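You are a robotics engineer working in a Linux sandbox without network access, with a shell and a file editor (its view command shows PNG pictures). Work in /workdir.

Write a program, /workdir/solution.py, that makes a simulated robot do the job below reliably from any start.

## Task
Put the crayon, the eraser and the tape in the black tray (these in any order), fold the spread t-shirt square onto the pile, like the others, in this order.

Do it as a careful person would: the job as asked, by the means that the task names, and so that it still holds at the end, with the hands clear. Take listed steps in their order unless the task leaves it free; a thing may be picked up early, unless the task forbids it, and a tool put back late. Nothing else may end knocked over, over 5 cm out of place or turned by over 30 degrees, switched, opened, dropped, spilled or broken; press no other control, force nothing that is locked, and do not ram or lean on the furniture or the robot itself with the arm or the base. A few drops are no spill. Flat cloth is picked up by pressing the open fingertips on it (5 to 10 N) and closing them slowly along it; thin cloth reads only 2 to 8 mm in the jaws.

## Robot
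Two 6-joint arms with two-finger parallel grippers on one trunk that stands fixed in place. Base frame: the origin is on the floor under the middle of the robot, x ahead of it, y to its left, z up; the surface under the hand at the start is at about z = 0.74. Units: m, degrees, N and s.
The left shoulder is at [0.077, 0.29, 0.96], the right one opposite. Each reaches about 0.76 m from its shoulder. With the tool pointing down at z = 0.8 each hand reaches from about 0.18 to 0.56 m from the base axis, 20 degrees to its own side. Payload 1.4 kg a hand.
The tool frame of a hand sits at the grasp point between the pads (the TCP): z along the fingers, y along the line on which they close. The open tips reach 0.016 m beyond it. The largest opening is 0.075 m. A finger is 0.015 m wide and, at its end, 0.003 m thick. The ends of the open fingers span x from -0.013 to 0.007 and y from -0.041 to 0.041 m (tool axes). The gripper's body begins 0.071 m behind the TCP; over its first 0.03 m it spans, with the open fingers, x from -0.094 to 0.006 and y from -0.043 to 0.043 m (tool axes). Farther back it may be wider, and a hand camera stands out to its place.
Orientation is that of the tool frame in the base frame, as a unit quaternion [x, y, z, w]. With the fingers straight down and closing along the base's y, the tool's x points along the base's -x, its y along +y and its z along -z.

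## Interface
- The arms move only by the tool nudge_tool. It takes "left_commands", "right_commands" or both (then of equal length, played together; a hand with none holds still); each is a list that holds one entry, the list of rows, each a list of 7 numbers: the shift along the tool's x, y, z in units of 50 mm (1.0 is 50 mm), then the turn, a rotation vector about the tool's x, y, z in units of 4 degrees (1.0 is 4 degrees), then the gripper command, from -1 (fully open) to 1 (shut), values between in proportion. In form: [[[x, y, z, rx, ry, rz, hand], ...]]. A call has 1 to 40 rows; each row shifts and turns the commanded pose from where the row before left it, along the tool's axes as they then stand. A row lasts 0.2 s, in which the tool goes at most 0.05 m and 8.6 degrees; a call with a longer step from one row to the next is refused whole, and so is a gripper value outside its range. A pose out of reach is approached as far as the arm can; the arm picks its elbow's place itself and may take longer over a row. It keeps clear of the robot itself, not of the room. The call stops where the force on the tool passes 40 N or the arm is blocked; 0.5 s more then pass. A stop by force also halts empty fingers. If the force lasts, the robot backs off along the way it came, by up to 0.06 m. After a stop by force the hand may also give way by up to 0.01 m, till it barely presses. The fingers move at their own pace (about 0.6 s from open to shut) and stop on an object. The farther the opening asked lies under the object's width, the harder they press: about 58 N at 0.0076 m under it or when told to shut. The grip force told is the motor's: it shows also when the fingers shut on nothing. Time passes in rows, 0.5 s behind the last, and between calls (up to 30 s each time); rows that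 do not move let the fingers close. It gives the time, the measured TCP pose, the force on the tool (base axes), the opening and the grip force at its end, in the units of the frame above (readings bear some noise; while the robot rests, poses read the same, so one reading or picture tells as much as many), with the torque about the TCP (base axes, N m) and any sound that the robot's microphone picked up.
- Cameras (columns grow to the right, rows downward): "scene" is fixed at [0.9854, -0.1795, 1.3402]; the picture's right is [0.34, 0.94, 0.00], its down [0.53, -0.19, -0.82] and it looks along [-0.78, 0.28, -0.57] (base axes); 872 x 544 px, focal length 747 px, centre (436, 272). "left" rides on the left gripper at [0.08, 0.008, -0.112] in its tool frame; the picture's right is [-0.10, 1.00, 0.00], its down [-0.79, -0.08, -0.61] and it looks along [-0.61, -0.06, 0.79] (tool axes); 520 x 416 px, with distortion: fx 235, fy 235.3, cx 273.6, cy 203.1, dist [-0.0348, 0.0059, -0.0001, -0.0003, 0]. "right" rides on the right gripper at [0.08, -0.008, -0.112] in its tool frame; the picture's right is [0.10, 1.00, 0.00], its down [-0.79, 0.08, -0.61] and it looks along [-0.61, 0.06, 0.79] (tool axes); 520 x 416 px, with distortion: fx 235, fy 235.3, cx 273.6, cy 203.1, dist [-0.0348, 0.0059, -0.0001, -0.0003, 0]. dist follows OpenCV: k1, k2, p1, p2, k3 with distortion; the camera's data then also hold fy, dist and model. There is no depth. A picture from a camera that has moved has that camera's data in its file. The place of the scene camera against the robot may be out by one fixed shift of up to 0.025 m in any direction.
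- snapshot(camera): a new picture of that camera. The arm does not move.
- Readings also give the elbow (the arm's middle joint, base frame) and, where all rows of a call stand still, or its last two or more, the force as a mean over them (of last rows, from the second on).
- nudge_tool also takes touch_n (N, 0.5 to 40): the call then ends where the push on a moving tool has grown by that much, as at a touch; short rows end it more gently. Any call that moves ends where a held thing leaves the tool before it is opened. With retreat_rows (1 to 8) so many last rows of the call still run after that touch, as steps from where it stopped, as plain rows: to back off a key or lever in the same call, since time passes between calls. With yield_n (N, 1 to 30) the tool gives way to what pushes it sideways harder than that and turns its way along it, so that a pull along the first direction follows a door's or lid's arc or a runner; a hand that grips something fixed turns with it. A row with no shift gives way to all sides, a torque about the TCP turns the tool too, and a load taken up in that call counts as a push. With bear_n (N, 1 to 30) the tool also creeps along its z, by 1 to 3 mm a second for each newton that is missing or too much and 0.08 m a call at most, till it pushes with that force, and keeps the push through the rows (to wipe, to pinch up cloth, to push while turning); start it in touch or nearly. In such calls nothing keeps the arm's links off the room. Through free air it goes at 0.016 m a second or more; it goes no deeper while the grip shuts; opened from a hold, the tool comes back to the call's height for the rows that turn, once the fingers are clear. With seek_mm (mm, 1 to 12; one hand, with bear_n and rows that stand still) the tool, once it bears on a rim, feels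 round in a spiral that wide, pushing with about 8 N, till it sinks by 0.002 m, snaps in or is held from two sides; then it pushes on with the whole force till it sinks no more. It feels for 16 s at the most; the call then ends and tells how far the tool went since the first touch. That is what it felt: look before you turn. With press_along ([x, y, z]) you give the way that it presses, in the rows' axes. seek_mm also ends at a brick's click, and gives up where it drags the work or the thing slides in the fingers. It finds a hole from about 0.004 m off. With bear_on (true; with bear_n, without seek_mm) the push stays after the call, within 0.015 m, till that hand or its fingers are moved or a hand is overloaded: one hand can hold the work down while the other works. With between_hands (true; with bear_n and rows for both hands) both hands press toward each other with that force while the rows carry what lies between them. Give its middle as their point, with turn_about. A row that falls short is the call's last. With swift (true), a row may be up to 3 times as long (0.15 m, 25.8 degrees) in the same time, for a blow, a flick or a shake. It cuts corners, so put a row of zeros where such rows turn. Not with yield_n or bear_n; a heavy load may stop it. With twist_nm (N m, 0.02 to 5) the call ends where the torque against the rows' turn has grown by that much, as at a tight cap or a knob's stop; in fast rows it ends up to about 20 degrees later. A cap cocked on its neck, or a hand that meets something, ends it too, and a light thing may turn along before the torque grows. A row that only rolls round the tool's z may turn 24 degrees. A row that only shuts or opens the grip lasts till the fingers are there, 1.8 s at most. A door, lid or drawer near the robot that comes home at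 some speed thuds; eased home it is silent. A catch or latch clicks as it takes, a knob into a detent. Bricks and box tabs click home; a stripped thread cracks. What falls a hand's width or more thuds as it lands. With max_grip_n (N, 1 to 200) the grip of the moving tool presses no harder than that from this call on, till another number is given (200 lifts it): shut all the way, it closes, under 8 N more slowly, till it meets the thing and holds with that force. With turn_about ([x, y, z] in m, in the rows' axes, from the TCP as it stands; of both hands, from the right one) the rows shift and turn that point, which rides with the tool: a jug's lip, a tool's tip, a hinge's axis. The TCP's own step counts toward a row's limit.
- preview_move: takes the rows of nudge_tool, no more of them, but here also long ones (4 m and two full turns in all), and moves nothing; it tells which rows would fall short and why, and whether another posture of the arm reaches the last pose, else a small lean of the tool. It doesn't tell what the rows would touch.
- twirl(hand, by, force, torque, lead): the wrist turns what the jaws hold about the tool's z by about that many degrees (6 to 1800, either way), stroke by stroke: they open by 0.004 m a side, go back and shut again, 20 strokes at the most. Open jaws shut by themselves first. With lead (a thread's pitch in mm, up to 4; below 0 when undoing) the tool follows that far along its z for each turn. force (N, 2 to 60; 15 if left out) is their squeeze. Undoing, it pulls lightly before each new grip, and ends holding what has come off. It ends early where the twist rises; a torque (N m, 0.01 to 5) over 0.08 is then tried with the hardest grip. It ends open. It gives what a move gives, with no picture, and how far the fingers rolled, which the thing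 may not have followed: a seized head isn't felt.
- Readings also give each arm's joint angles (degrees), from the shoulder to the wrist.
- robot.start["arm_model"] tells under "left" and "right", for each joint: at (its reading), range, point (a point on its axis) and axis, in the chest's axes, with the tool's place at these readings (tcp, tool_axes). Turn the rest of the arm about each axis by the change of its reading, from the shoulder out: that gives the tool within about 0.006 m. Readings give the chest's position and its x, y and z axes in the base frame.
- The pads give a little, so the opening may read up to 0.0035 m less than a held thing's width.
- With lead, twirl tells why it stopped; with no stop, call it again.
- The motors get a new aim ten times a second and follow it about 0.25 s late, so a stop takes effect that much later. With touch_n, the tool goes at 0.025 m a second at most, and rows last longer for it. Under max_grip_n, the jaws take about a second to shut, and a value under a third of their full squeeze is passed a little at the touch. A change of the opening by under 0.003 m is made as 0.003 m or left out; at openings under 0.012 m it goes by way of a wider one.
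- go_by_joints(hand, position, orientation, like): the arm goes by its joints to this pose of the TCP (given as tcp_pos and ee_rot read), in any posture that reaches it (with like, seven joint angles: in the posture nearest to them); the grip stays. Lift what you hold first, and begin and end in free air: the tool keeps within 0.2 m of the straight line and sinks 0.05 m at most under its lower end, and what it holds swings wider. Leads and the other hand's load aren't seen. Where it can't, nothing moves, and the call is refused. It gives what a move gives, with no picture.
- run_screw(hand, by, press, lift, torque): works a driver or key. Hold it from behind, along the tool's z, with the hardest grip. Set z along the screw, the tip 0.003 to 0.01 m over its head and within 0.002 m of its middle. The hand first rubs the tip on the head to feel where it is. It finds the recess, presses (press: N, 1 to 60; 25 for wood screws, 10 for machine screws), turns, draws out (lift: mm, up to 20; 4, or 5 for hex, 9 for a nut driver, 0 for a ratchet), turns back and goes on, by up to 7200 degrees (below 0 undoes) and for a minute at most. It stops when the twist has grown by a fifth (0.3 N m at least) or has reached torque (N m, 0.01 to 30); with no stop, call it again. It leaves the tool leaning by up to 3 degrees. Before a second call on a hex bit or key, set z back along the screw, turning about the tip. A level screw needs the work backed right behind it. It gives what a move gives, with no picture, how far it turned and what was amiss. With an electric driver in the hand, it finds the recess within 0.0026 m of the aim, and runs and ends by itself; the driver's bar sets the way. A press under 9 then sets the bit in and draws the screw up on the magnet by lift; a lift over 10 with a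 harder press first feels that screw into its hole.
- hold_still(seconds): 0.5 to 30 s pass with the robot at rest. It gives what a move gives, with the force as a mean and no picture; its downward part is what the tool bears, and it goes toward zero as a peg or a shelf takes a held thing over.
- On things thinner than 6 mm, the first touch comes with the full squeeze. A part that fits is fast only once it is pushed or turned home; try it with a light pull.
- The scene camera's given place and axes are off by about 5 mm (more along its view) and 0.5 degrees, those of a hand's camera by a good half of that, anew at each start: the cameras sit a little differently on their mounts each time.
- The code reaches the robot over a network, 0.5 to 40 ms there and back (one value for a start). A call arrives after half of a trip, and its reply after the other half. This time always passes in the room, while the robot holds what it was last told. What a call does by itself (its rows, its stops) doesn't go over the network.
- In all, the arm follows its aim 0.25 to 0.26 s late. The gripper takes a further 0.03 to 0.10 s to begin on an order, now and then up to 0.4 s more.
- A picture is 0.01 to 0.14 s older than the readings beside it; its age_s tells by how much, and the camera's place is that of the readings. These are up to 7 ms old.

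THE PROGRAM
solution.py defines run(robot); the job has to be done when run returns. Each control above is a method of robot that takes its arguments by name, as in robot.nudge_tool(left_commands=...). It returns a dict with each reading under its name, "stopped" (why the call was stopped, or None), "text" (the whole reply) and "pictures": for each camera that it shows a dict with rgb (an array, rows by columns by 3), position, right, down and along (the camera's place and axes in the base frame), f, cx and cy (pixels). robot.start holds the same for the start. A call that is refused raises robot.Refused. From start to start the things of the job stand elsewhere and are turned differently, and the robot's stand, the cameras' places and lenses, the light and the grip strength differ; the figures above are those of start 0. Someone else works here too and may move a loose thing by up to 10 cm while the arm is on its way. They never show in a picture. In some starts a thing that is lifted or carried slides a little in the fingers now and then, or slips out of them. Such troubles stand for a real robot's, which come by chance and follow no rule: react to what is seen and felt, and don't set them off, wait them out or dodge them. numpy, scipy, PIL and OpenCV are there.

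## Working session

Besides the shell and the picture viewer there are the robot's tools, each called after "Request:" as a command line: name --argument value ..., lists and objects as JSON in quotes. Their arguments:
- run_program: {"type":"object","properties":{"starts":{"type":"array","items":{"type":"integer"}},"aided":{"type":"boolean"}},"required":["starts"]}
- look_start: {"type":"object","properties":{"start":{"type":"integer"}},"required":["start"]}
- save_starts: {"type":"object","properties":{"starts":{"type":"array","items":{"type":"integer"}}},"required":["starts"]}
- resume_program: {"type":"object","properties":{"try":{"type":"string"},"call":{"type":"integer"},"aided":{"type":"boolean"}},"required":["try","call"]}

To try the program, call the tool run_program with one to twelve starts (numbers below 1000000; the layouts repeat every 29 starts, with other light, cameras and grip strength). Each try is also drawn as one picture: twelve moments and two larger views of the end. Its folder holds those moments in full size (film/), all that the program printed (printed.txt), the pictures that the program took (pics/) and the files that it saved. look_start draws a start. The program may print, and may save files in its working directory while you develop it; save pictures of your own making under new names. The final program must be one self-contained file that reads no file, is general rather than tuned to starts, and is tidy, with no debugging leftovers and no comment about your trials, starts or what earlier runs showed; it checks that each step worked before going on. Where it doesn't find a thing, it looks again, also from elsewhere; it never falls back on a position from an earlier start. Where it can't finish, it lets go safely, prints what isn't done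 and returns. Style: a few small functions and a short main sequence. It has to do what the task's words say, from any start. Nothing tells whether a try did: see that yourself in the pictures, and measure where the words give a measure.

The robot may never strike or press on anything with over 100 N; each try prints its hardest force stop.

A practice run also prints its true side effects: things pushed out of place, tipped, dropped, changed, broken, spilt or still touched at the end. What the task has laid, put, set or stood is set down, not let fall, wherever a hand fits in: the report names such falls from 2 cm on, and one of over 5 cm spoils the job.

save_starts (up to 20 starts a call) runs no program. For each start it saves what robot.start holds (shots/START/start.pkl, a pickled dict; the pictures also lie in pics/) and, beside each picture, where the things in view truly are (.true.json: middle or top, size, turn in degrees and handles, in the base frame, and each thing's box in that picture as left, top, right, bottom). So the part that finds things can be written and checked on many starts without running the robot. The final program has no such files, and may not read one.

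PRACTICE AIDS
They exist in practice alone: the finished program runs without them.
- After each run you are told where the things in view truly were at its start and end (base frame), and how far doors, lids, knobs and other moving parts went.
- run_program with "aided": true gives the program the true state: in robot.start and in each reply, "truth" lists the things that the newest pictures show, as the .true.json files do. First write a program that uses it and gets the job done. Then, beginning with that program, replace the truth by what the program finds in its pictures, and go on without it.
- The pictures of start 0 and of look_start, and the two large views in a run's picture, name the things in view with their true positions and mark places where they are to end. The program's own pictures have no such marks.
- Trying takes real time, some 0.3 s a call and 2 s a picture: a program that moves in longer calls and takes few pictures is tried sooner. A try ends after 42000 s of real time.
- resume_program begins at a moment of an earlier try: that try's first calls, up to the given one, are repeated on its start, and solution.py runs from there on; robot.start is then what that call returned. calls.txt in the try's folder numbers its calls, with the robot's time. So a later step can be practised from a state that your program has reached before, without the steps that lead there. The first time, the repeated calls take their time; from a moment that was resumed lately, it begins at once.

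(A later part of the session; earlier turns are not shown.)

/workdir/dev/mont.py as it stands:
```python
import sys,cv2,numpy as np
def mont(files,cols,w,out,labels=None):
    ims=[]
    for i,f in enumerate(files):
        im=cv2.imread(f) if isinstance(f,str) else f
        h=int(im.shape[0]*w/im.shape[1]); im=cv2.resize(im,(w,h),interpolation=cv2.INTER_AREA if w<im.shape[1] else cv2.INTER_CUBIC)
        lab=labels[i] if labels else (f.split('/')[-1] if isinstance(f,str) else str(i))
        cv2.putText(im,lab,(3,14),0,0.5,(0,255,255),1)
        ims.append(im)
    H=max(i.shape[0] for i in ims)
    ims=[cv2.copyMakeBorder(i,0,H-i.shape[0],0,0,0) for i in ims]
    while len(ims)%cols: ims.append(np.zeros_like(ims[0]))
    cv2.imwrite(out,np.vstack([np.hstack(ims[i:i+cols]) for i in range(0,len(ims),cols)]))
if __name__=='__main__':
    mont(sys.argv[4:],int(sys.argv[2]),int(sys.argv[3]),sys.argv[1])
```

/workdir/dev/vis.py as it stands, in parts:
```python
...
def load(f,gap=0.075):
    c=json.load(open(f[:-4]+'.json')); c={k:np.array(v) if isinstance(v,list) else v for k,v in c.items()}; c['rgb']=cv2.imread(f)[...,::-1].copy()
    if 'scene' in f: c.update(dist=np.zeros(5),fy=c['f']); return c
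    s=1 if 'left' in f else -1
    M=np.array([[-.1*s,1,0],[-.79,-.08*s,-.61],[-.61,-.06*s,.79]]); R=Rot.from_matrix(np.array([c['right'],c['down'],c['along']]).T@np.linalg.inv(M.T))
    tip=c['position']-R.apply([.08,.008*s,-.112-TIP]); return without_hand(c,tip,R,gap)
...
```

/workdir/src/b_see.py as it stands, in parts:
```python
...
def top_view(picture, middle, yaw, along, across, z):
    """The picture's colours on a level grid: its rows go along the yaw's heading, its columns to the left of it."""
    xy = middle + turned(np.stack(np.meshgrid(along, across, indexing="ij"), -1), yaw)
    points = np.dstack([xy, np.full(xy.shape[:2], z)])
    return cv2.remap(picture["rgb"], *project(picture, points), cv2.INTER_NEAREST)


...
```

```bash
cd /workdir; cat dev/plan2.py; cat dev/plan1.py
```

```text
import builtins
_LOG = open('log.txt', 'w')
def print(*a, **k): builtins.print(*a, file=_LOG, flush=True)
def unit(v): return np.asarray(v, float) / np.linalg.norm(v)
def P(xy, z): return np.array([xy[0], xy[1], z])
def shirt_truth(b, cam='scene'):
    r = b.r.snapshot(camera=cam)
    for t in r['truth']:
        if t['name'] == 'orange t-shirt':
            print('   TRUTH', {k: v for k, v in t.items() if k not in ('box', 'name')}); return t
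def pinch1(b, h, w0, mode=None, force=6, surface=None):
    p0, R = b.cmd[h]
    for k in range(2):
        p = p0 - [0, 0, 0.014]
        b.play({h: [(p0 + (p - p0) * t, R, b.grip[h]) for t in (0.5, 1)]})
        p = b.cmd[h][0]
        b.play({h: [(p, R, b.grip[h])] * 4 + [(p, R, 1)]}, max_grip_n=40, bear_n=force, press_along=[float(v) for v in R.inv().apply([0, 0, -1])])
        b.show('close', [h]); b.cmd[h] = (b.at(h)[0], R)
        if b.last[h + '_opening'] > 0.001: return True
        b.go(**{h: (p0, None, gv(w0 + 0.01))}, n=3); w0 += 0.01; force += 3
    return False
def step1(b, hx, cy, w0, turn=0.215, step=0.03):
    hem = np.array([hx + U0, cy + V, 0.757])
    RL = tool(0, 0)
    b.go(right=T([0.5, -0.33, 0.9], tool(0, 25), gv(w0)), left=T([hem[0], max(hem[1], 0.05), 0.87], RL, gv(w0)))
    follow(b, [{'left': (hem + [0, 0, 0.04], RL)}, {'left': (hem, RL)}])
    if not pinch1(b, 'left', w0): return False
    need = max(0., hx + U1 - 0.635)
    L = U1 - U0 - 0.12
    gx = max(0.215, hem[0] - need); rest = max(0, need - (hem[0] - gx))
    hgt = max(0.04, np.sqrt(L * L - (L - rest) ** 2) * 0.8)
    follow(b, [{'left': ([gx, hem[1] + 0.3 * need, 0.745 + hgt], tool(0, -8, -40)), 'right': ([0.55, -0.28, 0.87], tool(0, 30))}]); b.show('pull', ['left'])
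    t = shirt_truth(b)
    neck, tipL = np.array(t['neck'][:2]), np.array(t['own_corners'][3][:2])
    d = tipL - neck; a = np.arctan2(d[1], d[0]) - np.arctan2(0.274, -0.097)
    c, s = np.cos(a), np.sin(a)
    sh = np.array([*(neck + np.array([[c, -s], [s, c]]) @ [U1 - 0.484 - 0.005, V]), 0.757])
    RR = best('right', sh - [0, 0, .02], np.degrees(a), rolls=[0], elbow=30); print('shoulder', sh, np.degrees(a), pitch_of(RR))
    follow(b, [{'right': (sh + [0, 0, 0.04], RR)}, {'right': (sh, RR)}], step=0.04)
    if not pinch1(b, 'right', w0): return False
    fr = strip_frame(hx, cy); print('frame', fr)
    follow(b, [zkey(fr, -0.05, 0.39)], step=0.035); b.show('hang')
    follow(b, [zkey(fr, -0.06, 0.365), zkey(fr, -0.14, 0.30), zkey(fr, -turn, 0.225, -60)], step=step); b.show('turn')
    follow(b, [zkey(fr, -0.18, 0.19), zkey(fr, -0.11, 0.115), zkey(fr, -0.06, 0.05, -45), zkey(fr, -0.035, 0.025, -40), zkey(fr, 0, 0.014, -35)], step=step); b.show('down')
    release(b, BASE)
    return True
def release(b, hs, w=0.03):
    b.go(**{h: (None, None, gv(w)) for h in hs})
    b.go(**{h: (b.cmd[h][0] - 0.04 * b.cmd[h][1].apply([0, 0, 1]) + [0, 0, 0.03],) for h in hs}, step=0.03)
def quad(t):
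    c = np.array(t['corners'])[:, :2]; c = c[np.argsort(c[:, 0])]
    return c[:2][np.argsort(-c[:2, 1])], c[2:][np.argsort(-c[2:, 1])]
def midline(t, u=0.245):
    hem, sh = quad(t); e = unit(sh.mean(0) - hem.mean(0))
    at = lambda s: hem[s] + (sh[s] - hem[s]) * (u - (hem[s] - hem.mean(0)) @ e) / ((sh[s] - hem[s]) @ e)
    return at(0), at(1), e
def left_pose(tip, p0=35):
    az = np.degrees(np.arctan2(tip[1] - 0.3, tip[0] - 0.06)); yaw = min(az, -68)
    for p in range(p0, 92, 2):
        th = np.radians(p)
        if p > p0 and tip[2] + 0.124 * np.cos(th) - 0.08 * np.sin(th) - 0.02 < 0.755: return None
        if feasible('left', *T(tip, tool(yaw, p))[:2], elbow=27): return tool(yaw, p)
def pair(l, span, a=0., rroll=0):
    """both hands on a fold edge; shifted to the left as far as the left arm needs"""
    l = np.array(l, float); dy = 0
    while left_pose(l + [0, dy, 0]) is None: dy += 0.004
    l = l + [0, dy, 0]; r = l + span * np.array([np.sin(np.radians(a)), -np.cos(np.radians(a)), 0])
    RR = best('right', r, -90 + a, r0=rroll, pitches=range(-20, 40, 4))
    print('pair', l, r, 'dy', round(dy, 3), pitch_of(left_pose(l)))
    return {'left': (l, left_pose(l)), 'right': (r, RR)}
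def two_pinch(b, t, w0, inset=0.018):
    L, Rr, e = midline(t); w = unit(L - Rr); phi = np.degrees(np.arctan2(e[1], e[0]))
    l, r = P(L - inset * w, 0.76), P(Rr + inset * w, 0.76)
    RL, RR = tool(phi - 80, 35), tool(max(phi - 90, -100), 0)
    b.grip = {h: gv(w0) for h in BASE}
    follow(b, [{'left': (l + [0, 0.03, 0.1], RL), 'right': (r + [0, -0.02, 0.1], RR)}, {'left': (l, RL), 'right': (r, RR)}], step=0.04)
    ok = pinch1(b, 'left', w0) and pinch1(b, 'right', w0)
    span = np.linalg.norm((tip_of(b.at('left')) - tip_of(b.at('right')))[:2])
    if ok: follow(b, [{h: (tip_of(b.cmd[h]) + [0, 0, 0.29], b.cmd[h][1]) for h in BASE}], step=0.035); b.show('lifted'); shirt_truth(b)
    return ok, span
LAY = [(0.26, 0.275), (0.235, 0.245), (0.12, 0.145), (0.04, 0.055), (0.015, 0.028), (0, 0.018)]
def lay_two(b, end, span, z, a=0.):
    e = np.array([np.cos(np.radians(a)), np.sin(np.radians(a))])
    keys = [pair(P(end + s * e, z + h), span, a, rroll=0 if h > 0.1 else 20) for s, h in LAY]
    follow(b, keys[:1]); b.show('start'); shirt_truth(b)
    follow(b, keys[1:], step=0.025); b.show('laid'); shirt_truth(b)
def lay_one(b, end, z):
    keys = [{'right': (P(end + [s, 0], z + h), best('right', P(end + [s, 0], z + h), -90, r0=0 if h > 0.1 else 20, pitches=range(-20, 60, 4)))} for s, h in LAY]
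    follow(b, keys[:1]); b.show('start', ['right']); shirt_truth(b)
    follow(b, keys[1:3], step=0.025); shirt_truth(b); b.snap('left')
    follow(b, keys[3:], step=0.025); b.show('laid', ['right']); shirt_truth(b)
def survey(b, pile, left=True):
    g = dict(right=T([pile[0] + 0.08, pile[1] - 0.0, 1.0], tool(0, -15), -1))
    if left: g['left'] = T([0.3, 0.1, 0.95], tool(-60, 20), -1)
    b.go(step=0.045, **g); b.snap('right'); return shirt_truth(b)
V = 0.1075; U0, U1 = 0.025, 0.45
def which(robot):
    ids = {20: 0.3769, 14: 0.312, 24: None, 25: None, 2: 0.2961, 26: None}
    return IDS[tuple(round(v, 3) for v in robot.start['pictures']['scene']['position'])]
def pitch_of(R): return -(R * DOWN.inv()).as_euler('ZYX', degrees=True)[1]
def strip_frame(hx, cy, phi=-10, yA=0.01):
    a = np.radians(phi); e = np.array([np.cos(a), np.sin(a), 0]); w = np.array([-e[1], e[0], 0])
    A = np.array([max(0.215, hx + 0.0), min(max(cy + 0.12, yA), cy + 0.27), 0.745])
    return A, e, w, phi
def zkey(fr, dw, z, roll=-50, span=U1 - U0 - 0.005):
    A, e, w, phi = fr
    l = A + dw * w + [0, 0, z]; r = l + span * e
    R = best('right', r, phi, rolls=[0]); th = np.radians(pitch_of(R))
    r[2] = max(r[2], 0.772 - 0.124 * np.cos(th) + 0.08 * np.sin(th))
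    return {'left': (l, best('left', l, phi, r0=roll, pitches=[-8])), 'right': (r, R)}
def pinch1(b, h, w0, mode, force=6):
    for k in range(2):
        p, R = b.cmd[h]
        b.go(**{h: (p - [0, 0, 0.03],)}, step=0.005, touch_n=3); b.show('touch', [h])
        kw = dict(bear_n=force, press_along=[float(v) for v in b.cmd[h][1].inv().apply([0, 0, -1])])
        if mode == 'still': b.play({h: [(*b.cmd[h], b.grip[h])] * 2 + [(*b.cmd[h], 1)]}, **kw)
        elif mode == 'soft': b.play({h: [(*b.cmd[h], b.grip[h])] * 2 + [(*b.cmd[h], 1)]}, max_grip_n=40, **kw)
        else: b.play({h: [(*b.cmd[h], b.grip[h])] * 2 + [(*b.cmd[h], gv(w0 / 2)), (*b.cmd[h], 1)]}, **kw)
        b.show('close', [h])
        if b.last[h + '_opening'] > 0.001: return True
        b.go(**{h: (p + [0, 0, 0.012], None, gv(w0 + 0.01))}, n=3); w0 += 0.01; force += 3
    return False
def step1(b, hx, cy, w0, mode, turn=0.215, step=0.03):
    hem = np.array([hx + U0, cy + V, 0.755])
    RL = tool(0, 0)
    b.go(right=T([0.5, -0.33, 0.9], tool(0, 25), gv(w0)), left=T([hem[0], max(hem[1], 0.05), 0.87], RL, gv(w0)))
    follow(b, [{'left': (hem + [0, 0, 0.04], RL)}, {'left': (hem, RL)}]); b.show('low', ['left'])
    if not pinch1(b, 'left', w0, mode): return False
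    b.snap('left')
    need = max(0., hx + U1 - 0.635)
    L = U1 - U0 - 0.12
    gx = max(0.215, hem[0] - need); rest = max(0, need - (hem[0] - gx))
    hgt = max(0.04, np.sqrt(L * L - (L - rest) ** 2) * 0.8)
    sh = np.array([0.6, cy + V, 0.84])
    follow(b, [{'left': ([gx, hem[1] + 0.3 * need, 0.745 + hgt], tool(0, -8, -40)), 'right': ([0.55, -0.28, 0.87], tool(0, 30))}]); b.show('pull', ['left'])
    t = shirt_truth(b)
    neck, tipL = np.array(t['neck'][:2]), np.array(t['own_corners'][3][:2])
    d = tipL - neck; a = np.arctan2(d[1], d[0]) - np.arctan2(0.274, -0.097)
    c, s = np.cos(a), np.sin(a)
    sh = np.array([*(neck + np.array([[c, -s], [s, c]]) @ [U1 - 0.484, V]), 0.755])
    RR = best('right', sh - [0, 0, .015], np.degrees(a), rolls=[0], elbow=30); print('shoulder', sh, np.degrees(a), pitch_of(RR))
    follow(b, [{'right': (sh + [0, 0, 0.04], RR)}, {'right': (sh, RR)}], step=0.04); b.show('low', ['right'])
    if not pinch1(b, 'right', w0, mode): return False
    b.snap('right'); shirt_truth(b)
    fr = strip_frame(hx, cy); print('frame', fr)
    follow(b, [zkey(fr, -0.05, 0.39)], step=0.035); b.show('hang')
    shirt_truth(b)
    follow(b, [zkey(fr, -0.06, 0.365), zkey(fr, -0.14, 0.30), zkey(fr, -turn, 0.225, -60)], step=step); b.show('turn')
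    shirt_truth(b)
    follow(b, [zkey(fr, -0.18, 0.195), zkey(fr, -0.1, 0.125), zkey(fr, -0.03, 0.05, -35), zkey(fr, 0, 0.015, -30)], step=step); b.show('down')
    shirt_truth(b); b.snap('left'); b.snap('right')
    b.go(left=(None, None, gv(0.03)), right=(None, None, gv(0.03)))
    b.go(**{h: (b.cmd[h][0] - 0.04 * b.cmd[h][1].apply([0, 0, 1]) + [0, 0, 0.03],) for h in BASE}, step=0.03)
    return True
```

```bash
cd /workdir; cat dev/f2.py; cat dev/vis.py; cat dev/mock.py; cat dev/dbg.py; ls runs; ls runs/009*; cat dev/seq.py dev/fin.py dev/top.py
```

```text
SIDE = {"left": 1, "right": -1}
def pinch(arms, hand, force=6):
    tip, turn = arms.aim[hand]
    arms.play({hand: [(tip, turn, arms.gap[hand])] * 4 + [(tip, turn, 0.0)]}, max_grip_n=40, bear_n=force, press_along=turn.inv().apply(-UP).tolist())
    arms.aim[hand] = (arms.tip(hand), turn)
    return arms.opening(hand)
def edge_beside(arms, hand, point, yaw):
    across = np.arange(-0.04, 0.04, 0.001) * SIDE[hand]
    cloth = is_cloth(colours_at(arms.look(hand), patch(point, yaw, np.arange(-0.025, 0.005, 0.002), across, TABLE + 0.008)))
    k = np.median(cloth.sum(1)); log('edge', hand, cloth.sum(1), 'offset', (k - 40) * 0.001)
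    return point + (k - 40) * 0.001 * SIDE[hand] * heading(yaw + 90)
def edge_pose(hand, edge, yaw, gap, bite, z):
    tip = at(edge + (gap / 2 - bite) * SIDE[hand] * heading(yaw + 90), z)
    turn = leaned(hand, at(tip, TABLE - 0.012), tool(yaw, 0, -5 * SIDE[hand]), axis=at(heading(yaw - 90), 0))
    return tip, turn, gap
def left_hold(tip, spin, clear=0.755):
    """the least lean at which the left hand, pointing away from its shoulder, reaches tip"""
    az = angle_of(tip[:2] - SHOULDER['left'])
    for lean in range(50, 92, 2):
        turn = tool(az, lean, 0, spin)
        if tip[2] + turn.apply([0.08, 0, -0.124])[2] - 0.02 < clear: return None
        if reachable('left', tip, turn)[0]: return turn
def hold(left, span, a, rolled):
    left = np.array(left); dy = 0
    while left_hold(left, -90 + 75 * rolled) is None: left[1] += 0.002; dy += 0.002
    right = left + at(span * heading(a - 90), 0)
    turn = tool(a, 40 * rolled, 25)
    return {'left': (left, left_hold(left, -90 + 75 * rolled)), 'right': (right, turn)}, dy
LAY = [(0.255, 0.275, 0), (0.23, 0.245, 0), (0.12, 0.145, 0.4), (0.035, 0.06, 0.9), (0.0, 0.04, 1)]
def lay_keys(end, span, z, c, lim=0.004):
    while hold(at(end, z + 0.04), span, 0, 1)[1] > 0: end = end + [0, 0.002]
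    for a in range(0, 60, 2):
        arc = lambda b: end + c * (heading(b - 90) + [0, 1])
        keys = [hold(at(arc(a) + s * heading(a), z + h), span, a, r) for s, h, r in LAY]
        if max(dy for _, dy in keys[:2]) <= lim: break
    keys += [hold(at(arc(b), z + 0.04), span, b, 1) for b in np.linspace(a, 0, 2 + a // 8)[1:]]
    log('lay a', a, 'end', end, 'dy', [round(dy, 3) for _, dy in keys])
    return [k for k, _ in keys]
def half_fold(arms, t, pile, gap, bite, taut, c):
    L, R, yaw = midline(t); edge = {'left': L, 'right': R}
    arms.move({h: edge_pose(h, edge[h], yaw, gap, bite, TABLE + 0.09) for h in edge}, {h: edge_pose(h, edge[h], yaw, gap, bite, TABLE + 0.035) for h in edge})
    for h in edge: edge[h] = edge_beside(arms, h, edge[h], yaw); arms.aim[h] = (arms.tip(h), arms.aim[h][1])
    arms.move({h: edge_pose(h, edge[h], yaw, gap, bite, TABLE + 0.025) for h in edge}, {h: edge_pose(h, edge[h], yaw, gap, bite, TABLE + 0.003) for h in edge}, step=0.012)
    for h in edge: pinch(arms, h); arms.look(h)
    truth(arms, tag='pinched')
    span = np.linalg.norm(edge['left'] - edge['right']) - 2 * bite + taut; log('span', span, np.linalg.norm(arms.tip('left') - arms.tip('right')))
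    l = (arms.tip('left') + arms.tip('right'))[:2] / 2 + span / 2 * heading(yaw + 90)
    low = {'left': (at(l, TABLE + 0.06), tool(yaw, 15, -35)), 'right': (at(l + span * heading(yaw - 90), TABLE + 0.06), tool(yaw, 0, 30))}
    arms.move(low, hold(at(l, TABLE + 0.315), span, yaw, 0)[0], step=0.03); truth(arms, tag='hang')
    keys = lay_keys(pile + [-0.122 + 0.01, span / 2], span, 0.781, c)
    arms.move(keys[0], step=0.03); truth(arms, tag='start')
    arms.move(*keys[1:5], step=0.025); truth(arms, tag='laid')
    last = {h: (p - [0, 0, 0.015 if h == 'right' else 0], R) for h, (p, R) in keys[-1].items()}
    arms.move(*keys[5:], last, step=0.02); truth(arms, tag='swung')
    arms.jaws(SIDE, 0.025)
    arms.move({h: (arms.aim[h][0] - 0.045 * arms.aim[h][1].apply(UP) + [0, 0, 0.005], arms.aim[h][1]) for h in SIDE}, step=0.02)
def survey(arms, pile):
    arms.shift(SIDE, [0, 0, 0.06])
    arms.move({'right': (at(pile + [0.14, 0], 0.99), tool(0, 0), OPEN), 'left': ([0.33, 0.05, 0.93], tool(-40, 30), OPEN)}, step=0.045)
    arms.look('right'); return truth(arms, tag='end')
import os,json,glob,sys; sys.path.insert(0,'/workdir/dev')
from mont import mont
os.chdir('/tmp')
for _f in ('a_core','b_see','c_items','d_shirt'):
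    if os.path.exists(f'/workdir/src/{_f}.py'): exec(open(f'/workdir/src/{_f}.py').read())
os.chdir('/workdir')
def load(f,gap=0.075):
    c=json.load(open(f[:-4]+'.json')); c={k:np.array(v) if isinstance(v,list) else v for k,v in c.items()}; c['rgb']=cv2.imread(f)[...,::-1].copy()
    if 'scene' in f: c.update(dist=np.zeros(5),fy=c['f']); return c
    s=1 if 'left' in f else -1
    M=np.array([[-.1*s,1,0],[-.79,-.08*s,-.61],[-.61,-.06*s,.79]]); R=Rot.from_matrix(np.array([c['right'],c['down'],c['along']]).T@np.linalg.inv(M.T))
    tip=c['position']-R.apply([.08,.008*s,-.112-TIP]); return without_hand(c,tip,R,gap)
def show(pic,shape,place,half=0.06,size=240):
    g=np.linspace(half,-half,size); rgb=top_view(pic,place.xy,0,g,g,shape.z); m=(shape.colour(rgb)*rgb.any(-1)*255).astype('u1'); im=np.hstack([rgb[...,::-1],np.dstack([m]*3)]).copy()
    for o in shape.outlines:
        p=((half-turned(o,place.yaw)[:,::-1])/(2*half)*size).astype('i4'); cv2.polylines(im,[p,p+[size,0]],True,(0,255,0),1)
    return im
import pickle, json, sys, glob, numpy as np
from scipy.spatial.transform import Rotation as Rot
class Mock:
    class Refused(Exception): pass
    def __init__(s, n):
        s.start = pickle.load(open(f'/workdir/shots/{n}/start.pkl', 'rb')); s.st = {k: v for k, v in s.start.items()}
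        T = {}
        for f in glob.glob(f'/workdir/shots/{n}/pics/*.true.json'):
            for t in json.load(open(f))['things']: T[t['name']] = t
        s.start['truth'] = list(T.values()); s.T = T; s.calls = 0; s.t = 0
    def nudge_tool(s, left_commands=None, right_commands=None, **kw):
        s.calls += 1
        for h, c in (('left', left_commands), ('right', right_commands)):
            if c is None: continue
            assert 1 <= len(c[0]) <= 40
            p, R = np.array(s.st[h + '_tcp_pos']), Rot.from_quat(s.st[h + '_ee_rot'])
            for r in c[0]:
                assert np.linalg.norm(r[:3]) <= 1.0001 and np.linalg.norm(r[3:6]) * 4 <= 8.6 and -1 <= r[6] <= 1, r
                p = p + R.apply(np.array(r[:3]) * 0.05); R = R * Rot.from_rotvec(np.array(r[3:6]) * 4, degrees=True)
            s.st[h + '_tcp_pos'] = list(p); s.st[h + '_ee_rot'] = list(R.as_quat()); s.st[h + '_opening'] = max(0.003, (1 - r[6]) * 0.0375); n = len(c[0])
        s.t += n * 0.2 + 0.5; s.st.update(t=s.t, stopped=None, text='')
        return dict(s.st)
    def snapshot(s, camera):
        t = dict(s.T['orange t-shirt'])
        if s.calls > 11 or "R" in sys.argv: t.update(corners=[[0.651, -0.261, 0.751], [0.671, -0.064, 0.748], [0.222, 0.023, 0.748], [0.182, -0.2, 0.745]])
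        return dict(s.st, truth=[t], pictures=s.start['pictures'])
if __name__ == '__main__':
    for n in [int(a) for a in sys.argv[1:] if a != "R"]:
        g = {}; exec(open('/workdir/solution.py').read(), g); m = Mock(n); g['run'](m); print(n, 'calls', m.calls, 't', round(m.t), open('log.txt').read().count('NO POSE'))
import time, builtins
np.set_printoptions(precision=4, suppress=True, linewidth=200)
_LOG = open('log.txt', 'w'); T0 = time.time()
def log(*a): builtins.print(*a, file=_LOG, flush=True)
def trace(arms, paths, options):
    n = arms.now
    note = ' | '.join(l for l in n['text'].split('\n') if not l.startswith(('t:', 'left_', 'right_', 'chest', 'left joints allow', 'right joints allow')))
    for h in paths:
        p, R = arms.pose(h); c, C = arms.aim[h]
        log(f"t={n['t']:.1f} {h[0]} n={len(paths[h])} tip={p} err={np.round((p-c)*1000,1)} F={n[h+'_ft_force']} op={n[h+'_opening']} gf={n[h+'_grip_force']} w={time.time()-T0:.0f}", ','.join(options))
    if note: log('   NOTE', note[:400])
def truth(arms, cam='scene', tag=''):
    arms.look(cam)
    for t in arms.reply.get('truth', []):
        if t['name'] == 'orange t-shirt':
            log('   TRUTH', tag, {k: v for k, v in t.items() if k not in ('box', 'name')}); return t
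CLS = {0: (0.194, -0.17), 1: (0.194, -0.17), 2: (0.244, -0.17), 3: (0.244, -0.07), 4: (0.244, -0.12), 5: (0.244, -0.12), 6: (0.194, -0.17), 7: (0.194, -0.22), 8: (0.294, -0.17), 9: (0.294, -0.22), 10: (0.294, -0.17), 11: (0.194, -0.12), 12: (0.244, -0.27), 13: (0.194, -0.22), 14: (0.244, -0.12), 15: (0.194, -0.07), 16: (0.244, -0.22), 17: (0.194, -0.22), 18: (0.294, -0.17), 19: (0.244, -0.12), 20: (0.194, -0.12), 21: (0.244, -0.17), 22: (0.244, -0.27), 23: (0.194, -0.17), 24: (0.194, -0.07), 25: (0.244, -0.17), 26: (0.194, -0.07), 27: (0.294, -0.12), 28: (0.244, -0.22)}
def which(robot): return IDS[tuple(round(v, 3) for v in robot.start['pictures']['scene']['position'])]
def quad(t):
    c = np.array(t['corners'])[:, :2]; c = c[np.argsort(c[:, 0])]
    return c[:2][np.argsort(-c[:2, 1])], c[2:][np.argsort(-c[2:, 1])]
def midline(t, u=0.245):
    hem, sh = quad(t); e = unit(sh.mean(0) - hem.mean(0))
    f = lambda s: hem[s] + (sh[s] - hem[s]) * (u - (hem[s] - hem.mean(0)) @ e) / ((sh[s] - hem[s]) @ e)
    return f(0), f(1), angle_of(e)
003_start28
004_start28
005_start20
005_start28
005_start9
006_start28
007_start28
008_start14
008_start2
008_start20
008_start24
008_start25
008_start26
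009_start14
009_start2
009_start20
009_start23
009_start24
009_start25
009_start26
009_start28
009_start3
009_start6
009_start7
009_start9
010_start14
011_start28
012_start1
012_start12
012_start17
012_start18
012_start2
012_start22
013_start1
013_start12
013_start18
013_start2
013_start22
013_start25
014_start1
015_start1
015_start18
015_start19
015_start2
015_start25
015_start3
runs/009_start14:
calls.txt
film
film.png
log.txt
pics
printed.txt
solution.py

runs/009_start2:
calls.txt
film
film.png
log.txt
pics
printed.txt
solution.py

runs/009_start20:
calls.txt
film
film.png
log.txt
pics
printed.txt
solution.py

runs/009_start23:
calls.txt
film
film.png
log.txt
pics
printed.txt
solution.py

runs/009_start24:
calls.txt
film
film.png
log.txt
pics
printed.txt
solution.py

runs/009_start25:
calls.txt
film
film.png
log.txt
pics
printed.txt
solution.py

runs/009_start26:
calls.txt
film
film.png
log.txt
pics
printed.txt
solution.py

runs/009_start28:
calls.txt
film
film.png
log.txt
pics
printed.txt
solution.py

runs/009_start3:
calls.txt
film
film.png
log.txt
pics
printed.txt
solution.py

runs/009_start6:
calls.txt
film
film.png
log.txt
pics
printed.txt
solution.py

runs/009_start7:
calls.txt
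film
film.png
log.txt
pics
printed.txt
solution.py

runs/009_start9:
calls.txt
film
film.png
log.txt
pics
printed.txt
solution.py
import sys,glob; sys.path.insert(0,'/workdir/dev')
from top import *
def crop(f,c,half=0.3,zc=0.85):
    cam=load(f); 
    P=np.array([[c[0]+a*half,c[1]+b*half,z] for a in(-.8,.8) for b in(-1,1) for z in (0.74,zc)]); u,v=project(cam,P)
    cu,cv=(u.min()+u.max())/2,(v.min()+v.max())/2; s=max(u.max()-u.min(),(v.max()-v.min())*1.2)
    M=np.array([[480/s,0,240-cu*480/s],[0,480/s,200-cv*480/s]])
    return cv2.warpAffine(cam['rgb'][...,::-1],M,(480,400),flags=cv2.INTER_CUBIC)
if __name__=='__main__':
    run=sys.argv[1]; ims=[];lab=[]; i0,i1=map(int,sys.argv[2].split(':'))
    for s in sys.argv[3:]:
        fs=sorted(glob.glob(f'/workdir/runs/{run}_start{s}/pics/*scene.png'))[i0:i1]
        for f in fs: ims.append(crop(f,(0.42,-0.27),0.27,0.95)); lab.append(s+' '+f.split('/')[-1])
        while len(ims)%(i1-i0): ims.append(np.zeros((400,480,3),'u1')); lab.append('')
    mont(ims,i1-i0,1900//(i1-i0) if i1-i0>3 else 480,'/workdir/dev/m1.png',lab)
import sys,glob; sys.path.insert(0,'/workdir/dev')
from top import *
import os,re
def last(d,cam): return sorted(glob.glob(d+f'/pics/*{cam}.png'))[-1]
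if __name__=='__main__':
    ds=sorted(glob.glob(f'/workdir/runs/{sys.argv[1]}_start*')); cam=sys.argv[2]
    mont([last(d,cam) for d in ds],4,480,'/workdir/dev/m1.png',[d.split('/')[-1] for d in ds])
import sys,json,glob; sys.path.insert(0,'dev')
from ortho import *
from mont import mont
def load(f):
    c=json.load(open(f[:-4]+'.json')); c['rgb']=cv2.imread(f)[...,::-1].copy(); return c
def top(f,z=0.745,x0=0.12,x1=0.8,y0=-0.45,y1=0.2,res=0.001):
    im=ortho(load(f),z,x0,x1,y0,y1,res); g=grid(im,x1,y1,res)
    return cv2.addWeighted(im,0.7,g,0.3,0)[...,::-1].copy()
if __name__=='__main__':
    fs=[sorted(glob.glob(d+'/pics/*scene.png'))[-1] for d in sys.argv[1:]]
    mont([top(f) for f in fs],3,600,'dev/m1.png',fs)
```

View /workdir/start0/pics/000_scene.png

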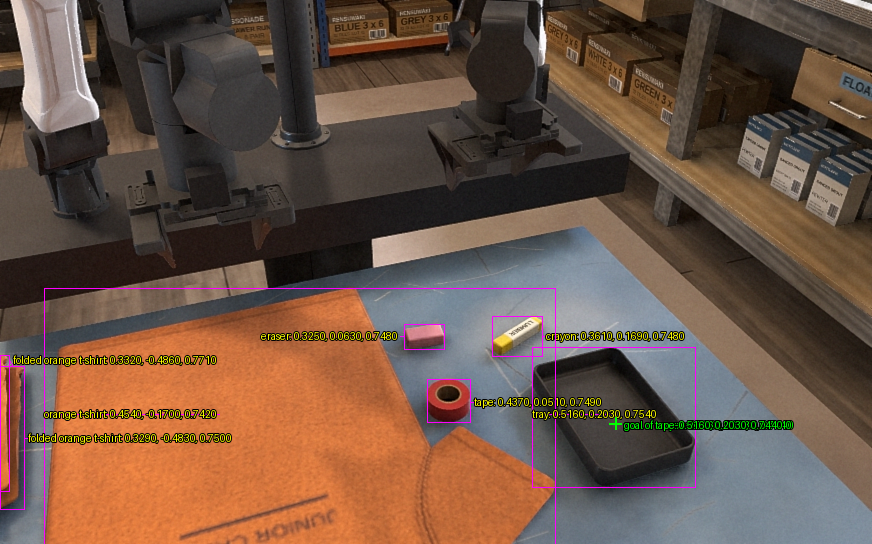

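```bash
cd /workdir; cat runs/009_start14/calls.txt | head -50; ls runs/009_start14/pics; cat runs/009_start14/log.txt | cut -c1-260 | head -60; cat shots/14/pics/*scene.true.json | head -c 2500
```

```text
1 2.6 s nudge_tool
2 4.3 s nudge_tool
3 5.3 s nudge_tool
4 8.3 s nudge_tool
5 10.0 s nudge_tool
6 10.0 s snapshot
7 12.6 s nudge_tool
8 13.5 s nudge_tool
9 17.0 s nudge_tool
10 20.0 s nudge_tool
11 22.4 s nudge_tool
12 25.5 s nudge_tool
13 26.9 s nudge_tool
14 28.0 s nudge_tool
15 30.5 s nudge_tool
16 30.5 s snapshot
17 30.6 s snapshot
18 32.7 s nudge_tool
19 33.6 s nudge_tool
20 37.3 s nudge_tool
21 38.2 s nudge_tool
22 42.0 s nudge_tool
23 44.4 s nudge_tool
24 44.4 s snapshot
25 47.1 s nudge_tool
26 47.1 s snapshot
27 51.3 s nudge_tool
28 51.3 s snapshot
29 52.7 s nudge_tool
30 53.8 s nudge_tool
31 56.0 s nudge_tool
32 56.0 s snapshot
33 56.1 s snapshot
000_left.json
000_left.png
000_right.json
000_right.png
000_scene.json
000_scene.png
007_scene.json
007_scene.png
020_scene.json
020_scene.png
021_left.json
021_left.png
030_scene.json
030_scene.png
032_scene.json
032_scene.png
034_scene.json
034_scene.png
038_right.json
038_right.png
039_scene.json
039_scene.png
wall 1798653633.0157907
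0.244 -0.12 D
close      t=8.3 l p=[ 0.267  -0.011   0.7588] err=[-2.   1.5  3.8] rot=[-0.1  0.6  0. ] F=[2.1, -1.3, 7.7] op=0.0033 gf=37.2 stop= wall=184
pull       t=10.0 l p=[0.22   0.0141 0.7918] err=[ 3.7  1.2 -6.3] rot=[ 0.5 -0.4  0.3] F=[1.4, -1.7, -0.4] op=0.0033 gf=37.5 stop= wall=262
   TRUTH {'centre': [0.45, -0.096, 0.745], 'corners': [[0.192, -0.272, 0.741], [0.58, -0.366, 0.742], [0.568, 0.173, 0.743], [0.186, 0.041, 0.74]], 'top_z': 0.793, 'own_corners': [[0.186, 0.041, 0.74], [0.192, -0.272, 0.741], [0.58, -0.366, 0.742], [0.568, 0.1
shoulder [0.6312 0.0146 0.757 ] 2.568155328116644 42.0
close      t=17.0 r p=[0.6328 0.0182 0.7593] err=[ 5.8  0.9 -0.9] rot=[ 0.9 -2.8 -0.2] F=[-5.1, -2.8, 7.8] op=0.0033 gf=37.0 stop= wall=555
frame (array([0.244, 0.01 , 0.745]), array([ 0.9848, -0.1736,  0.    ]), array([0.1736, 0.9848, 0.    ]), -10)
hang       t=20.0 l p=[ 0.2378 -0.0317  1.1422] err=[-0.2 -1.3 -0.4] rot=[ 0.8 -0.7  1. ] F=[-3.2, 2.8, -4.1] op=0.0033 gf=37.0 stop= wall=667
hang       t=20.0 r p=[ 0.6288 -0.1135  1.1215] err=[ -9.   -3.3 -17.6] rot=[0.2 0.7 0.3] F=[-5.1, -1.9, -4.9] op=0.0033 gf=37.1 stop= wall=667
turn       t=22.4 l p=[ 0.2092 -0.1935  0.979 ] err=[-0.1 -1.9  3.1] rot=[ 0.4 -0.3  0.4] F=[0.2, 0.8, 1.5] op=0.0033 gf=36.6 stop= wall=736
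turn       t=22.4 r p=[ 0.6134 -0.2735  0.982 ] err=[-0.3  0.   2.1] rot=[-0.2  0.3 -0. ] F=[-9.1, -1.6, -2.9] op=0.0033 gf=36.7 stop= wall=736
down       t=25.5 l p=[0.2456 0.0126 0.7718] err=[-1.  -4.1  3.2] rot=[-1.1 -0.2  0.3] F=[0.0, -1.0, 0.6] op=0.0033 gf=36.4 stop= wall=840
down       t=25.5 r p=[ 0.6461 -0.0623  0.771 ] err=[-3.3 -0.8  3.4] rot=[-0.3  0.7  0.6] F=[-7.6, -4.7, 1.9] op=0.0033 gf=36.1 stop= wall=840
   TRUTH {'centre': [0.458, -0.131, 0.747], 'corners': [[0.649, -0.265, 0.749], [0.678, -0.055, 0.749], [0.223, 0.02, 0.749], [0.189, -0.201, 0.752]], 'top_z': 0.762, 'own_corners': [[0.21, -0.033, 0.742], [0.197, -0.144, 0.741], [0.574, -0.129, 0.741], [0.573
   TRUTH {'centre': [0.458, -0.131, 0.747], 'corners': [[0.649, -0.265, 0.749], [0.678, -0.055, 0.749], [0.223, 0.02, 0.749], [0.189, -0.201, 0.752]], 'top_z': 0.762, 'own_corners': [[0.21, -0.033, 0.742], [0.197, -0.144, 0.741], [0.574, -0.129, 0.741], [0.573
close      t=37.3 l p=[ 0.4589 -0.0334  0.7592] err=[-2.8 -2.7  3.4] rot=[-2.2  0.6 -0.2] F=[-3.8, 2.2, 7.8] op=0.0044 gf=38.0 stop= wall=1079
close      t=42.0 r p=[ 0.434  -0.2127  0.758 ] err=[ 3.1  3.  -5. ] rot=[ 1.  -0.2 -0.3] F=[-3.0, -1.3, 10.1] op=0.0059 gf=37.3 stop= wall=1258
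   NOTE left hand out of reach, approached as far as the arm can: row 9 (row 9: joint 4 at its end (1 is at the shoulder); short by 0.025 m and 0.0 degrees) | right hand out of reach, approached as far as the arm can: row 9 (row 9: joint 4 at its end (1 is at 
lifted     t=44.4 l p=[ 0.4574 -0.0273  1.0177] err=[0. 0. 0.] rot=[0. 0. 0.] F=[-2.9, 2.3, -2.0] op=0.0044 gf=37.7 stop= wall=1331
lifted     t=44.4 r p=[ 0.4316 -0.2168  1.0167] err=[0. 0. 0.] rot=[0. 0. 0.] F=[-1.3, -0.1, -1.3] op=0.0059 gf=36.6 stop= wall=1331
   TRUTH {'centre': [0.444, -0.13, 0.899], 'corners': [[0.464, -0.251, 0.83], [0.513, -0.029, 0.812], [0.411, -0.004, 0.785], [0.371, -0.227, 0.785]], 'top_z': 1.022, 'own_corners': [[0.453, -0.026, 0.77], [0.417, -0.204, 0.771], [0.428, -0.156, 0.842], [0.433
pair [ 0.525  -0.2972  1.056 ] [ 0.525  -0.4708  1.056 ] dy 0.052 89.0
pair [ 0.5    -0.3292  1.026 ] [ 0.5    -0.5028  1.026 ] dy 0.02 89.0
pair [ 0.385  -0.3492  0.926 ] [ 0.385  -0.5228  0.926 ] dy 0 65.0
pair [ 0.305  -0.3492  0.836 ] [ 0.305  -0.5228  0.836 ] dy 0 50.99999999999999
pair [ 0.28   -0.3492  0.809 ] [ 0.28   -0.5228  0.809 ] dy 0 49.0
pair [ 0.265  -0.3492  0.799 ] [ 0.265  -0.5228  0.799 ] dy 0 46.99999999999999
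start      t=47.1 l p=[ 0.5178 -0.2838  1.0524] err=[-2.7  2.2 -3.4] rot=[ 1.   0.4 -0.5] F=[-0.3, 0.4, -0.7] op=0.0041 gf=37.1 stop= wall=1404
start      t=47.1 r p=[ 0.5175 -0.4692  1.0649] err=[-2.2  0.9 -1.9] rot=[-0.5  0.3 -0.6] F=[-6.1, 2.9, -5.0] op=0.0056 gf=35.6 stop= wall=1404
   TRUTH {'centre': [0.528, -0.388, 0.95], 'corners': [[0.568, -0.504, 0.887], [0.599, -0.284, 0.873], [0.516, -0.274, 0.828], [0.479, -0.504, 0.832]], 'top_z': 1.068, 'own_corners': [[0.548, -0.307, 0.821], [0.521, -0.473, 0.819], [0.516, -0.423, 0.887], [0.5
laid       t=51.3 l p=[ 0.2679 -0.341   0.812 ] err=[ 5.5 -0.2  4.8] rot=[-0.7 -1.1  0.5] F=[3.0, -3.1, 2.2] op=0.0041 gf=37.6 stop= wall=1534
laid       t=51.3 r p=[ 0.2623 -0.5246  0.8113] err=[ 1.4 -1.8  1. ] rot=[-0.2 -0.2 -0. ] F=[0.8, -0.9, 1.3] op=0.0056 gf=35.7 stop= wall=1534
   TRUTH {'centre': [0.368, -0.432, 0.793], 'corners': [[0.471, -0.552, 0.802], [0.482, -0.314, 0.767], [0.269, -0.333, 0.785], [0.263, -0.542, 0.809]], 'top_z': 0.82, 'own_corners': [[0.49, -0.328, 0.782], [0.479, -0.519, 0.792], [0.41, -0.46, 0.786], [0.432,
   NOTE right hand out of reach, approached as far as the arm can: row 8 (row 8: joint 4 at its end (1 is at the shoulder); short by 0.008 m and 3.0 degrees)
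   TRUTH {'centre': [0.369, -0.432, 0.793], 'corners': [[0.473, -0.551, 0.801], [0.483, -0.314, 0.766], [0.269, -0.331, 0.791], [0.257, -0.543, 0.803]], 'top_z': 0.82, 'own_corners': [[0.49, -0.328, 0.782], [0.481, -0.518, 0.79], [0.41, -0.46, 0.786], [0.432, 
   TRUTH {'centre': [0.369, -0.432, 0.793], 'corners': [[0.473, -0.551, 0.801], [0.483, -0.314, 0.766], [0.269, -0.331, 0.791], [0.257, -0.543, 0.803]], 'top_z': 0.82, 'own_corners': [[0.49, -0.328, 0.782], [0.481, -0.518, 0.79], [0.41, -0.46, 0.786], [0.432, 
pile [ 0.382 -0.436] wall 1798655241.0162385
{"time_s": 0.0, "things": [{"name": "crayon", "centre": [0.32, 0.197, 0.748], "size": [0.075, 0.016, 0.016], "yaw": -114.0, "tilt": 0, "foot_top_z": [0.74, 0.756], "box": [470, 269, 518, 296]}, {"name": "black tray", "top": [0.581, 0.304, 0.744], "size": [0.1, 0.15], "yaw": -93.0}, {"name": "eraser", "centre": [0.433, 0.162, 0.748], "size": [0.045, 0.024, 0.016], "yaw": -102.0, "tilt": 0, "foot_top_z": [0.74, 0.756], "box": [456, 331, 490, 355]}, {"name": "tape", "centre": [0.493, 0.16, 0.749], "size": [0.047, 0.047, 0.019], "yaw": -88.0, "tilt": 0, "foot_top_z": [0.74, 0.759], "box": [455, 360, 490, 397]}, {"name": "orange t-shirt", "centre": [0.504, -0.12, 0.742], "corners": [[0.244, -0.302, 0.743], [0.631, -0.395, 0.743], [0.631, 0.154, 0.743], [0.244, 0.062, 0.742]], "top_z": 0.747, "own_corners": [[0.244, 0.062, 0.742], [0.244, -0.302, 0.743], [0.631, -0.395, 0.743], [0.631, 0.154, 0.743]], "lies_open": 1.0, "neck": [0.728, -0.12, 0.742], "box": [21, 244, 476, 544]}, {"name": "tray", "centre": [0.581, 0.304, 0.754], "size": [0.11, 0.16, 0.028], "yaw": -93.0, "tilt": 0, "foot_top_z": [0.74, 0.768], "box": [542, 375, 643, 504]}]}
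```

View /workdir/runs/009_start14/film.png

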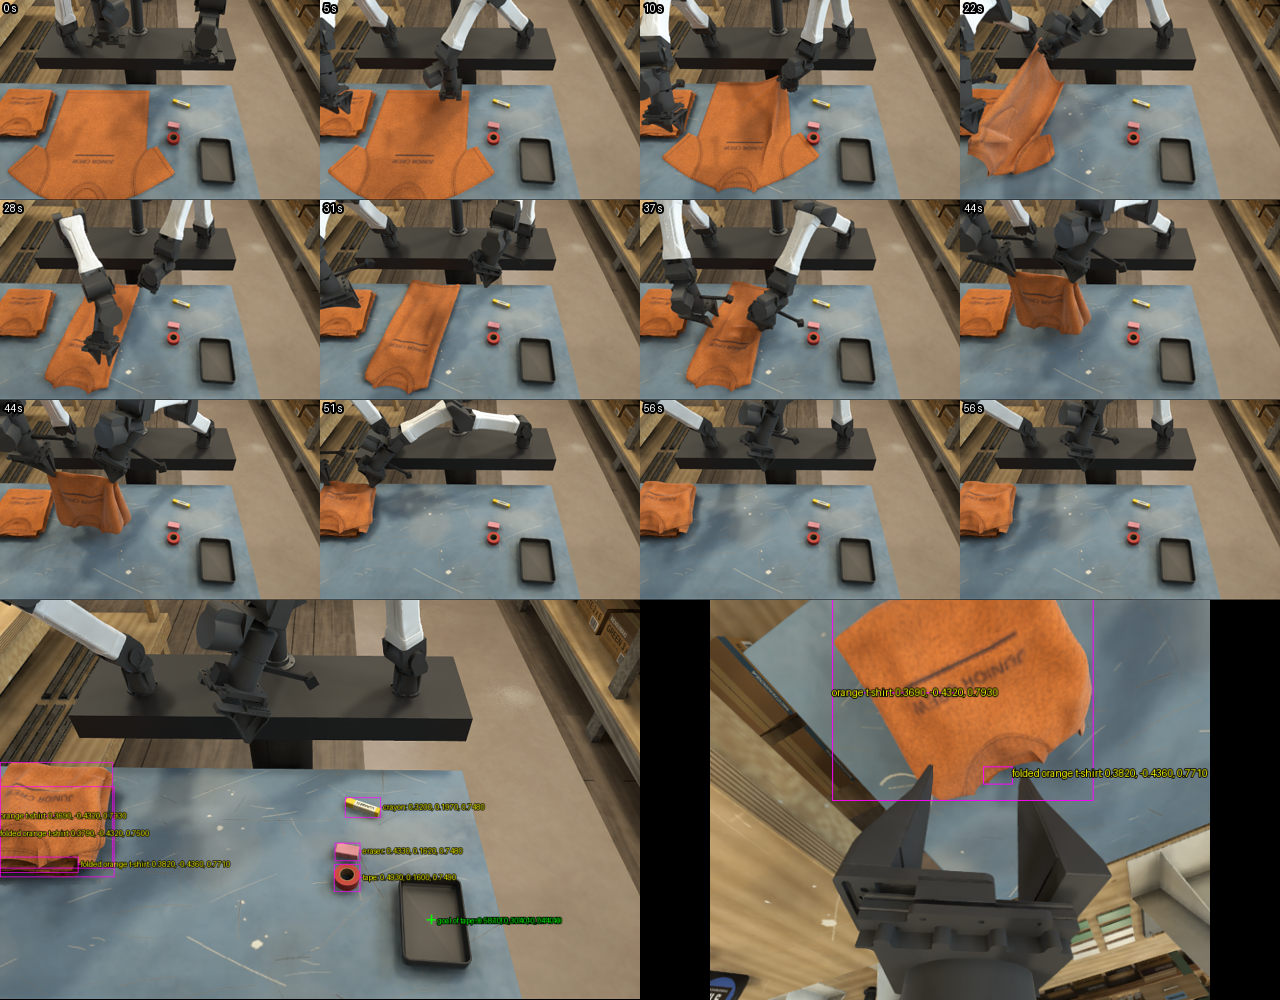

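```bash
cd /workdir; cat > dev/t9.py <<'E'
exec(open('/workdir/dev/vis.py').read()); 
CLS={2:(.244,-.17),3:(.244,-.07),6:(.194,-.17),7:(.194,-.22),20:(.194,-.12),24:(.194,-.07),26:(.194,-.07),23:(.194,-.17)}
HALF=[(0,.182),(.295,.182),(.285,.222),(.387,.275),(.46,.17),(.505,.06),(.484,.03)]
ims=[]
for s in (6,20,24):
    pic=load(f'shots/{s}/pics/000_scene.png'); hx,cy=CLS[s]
    al=np.arange(.56,-.04,-.001); ac=np.arange(.32,-.46,-.001)
    im=top_view(pic,np.array([hx,cy]),0,al,ac,.743)[...,::-1].copy()
    o=np.array(HALF+[(u,-v) for u,v in HALF[::-1]]); p=np.c_[(.32-o[:,1])*1000,(.56-o[:,0])*1000].astype('i4')
    cv2.polylines(im,[p],True,(0,255,0),1); ims.append(im)
mont(ims,3,640,'dev/m1.png',['6','20','24'])
E
python3 dev/t9.py
```

```text
(no output)
```

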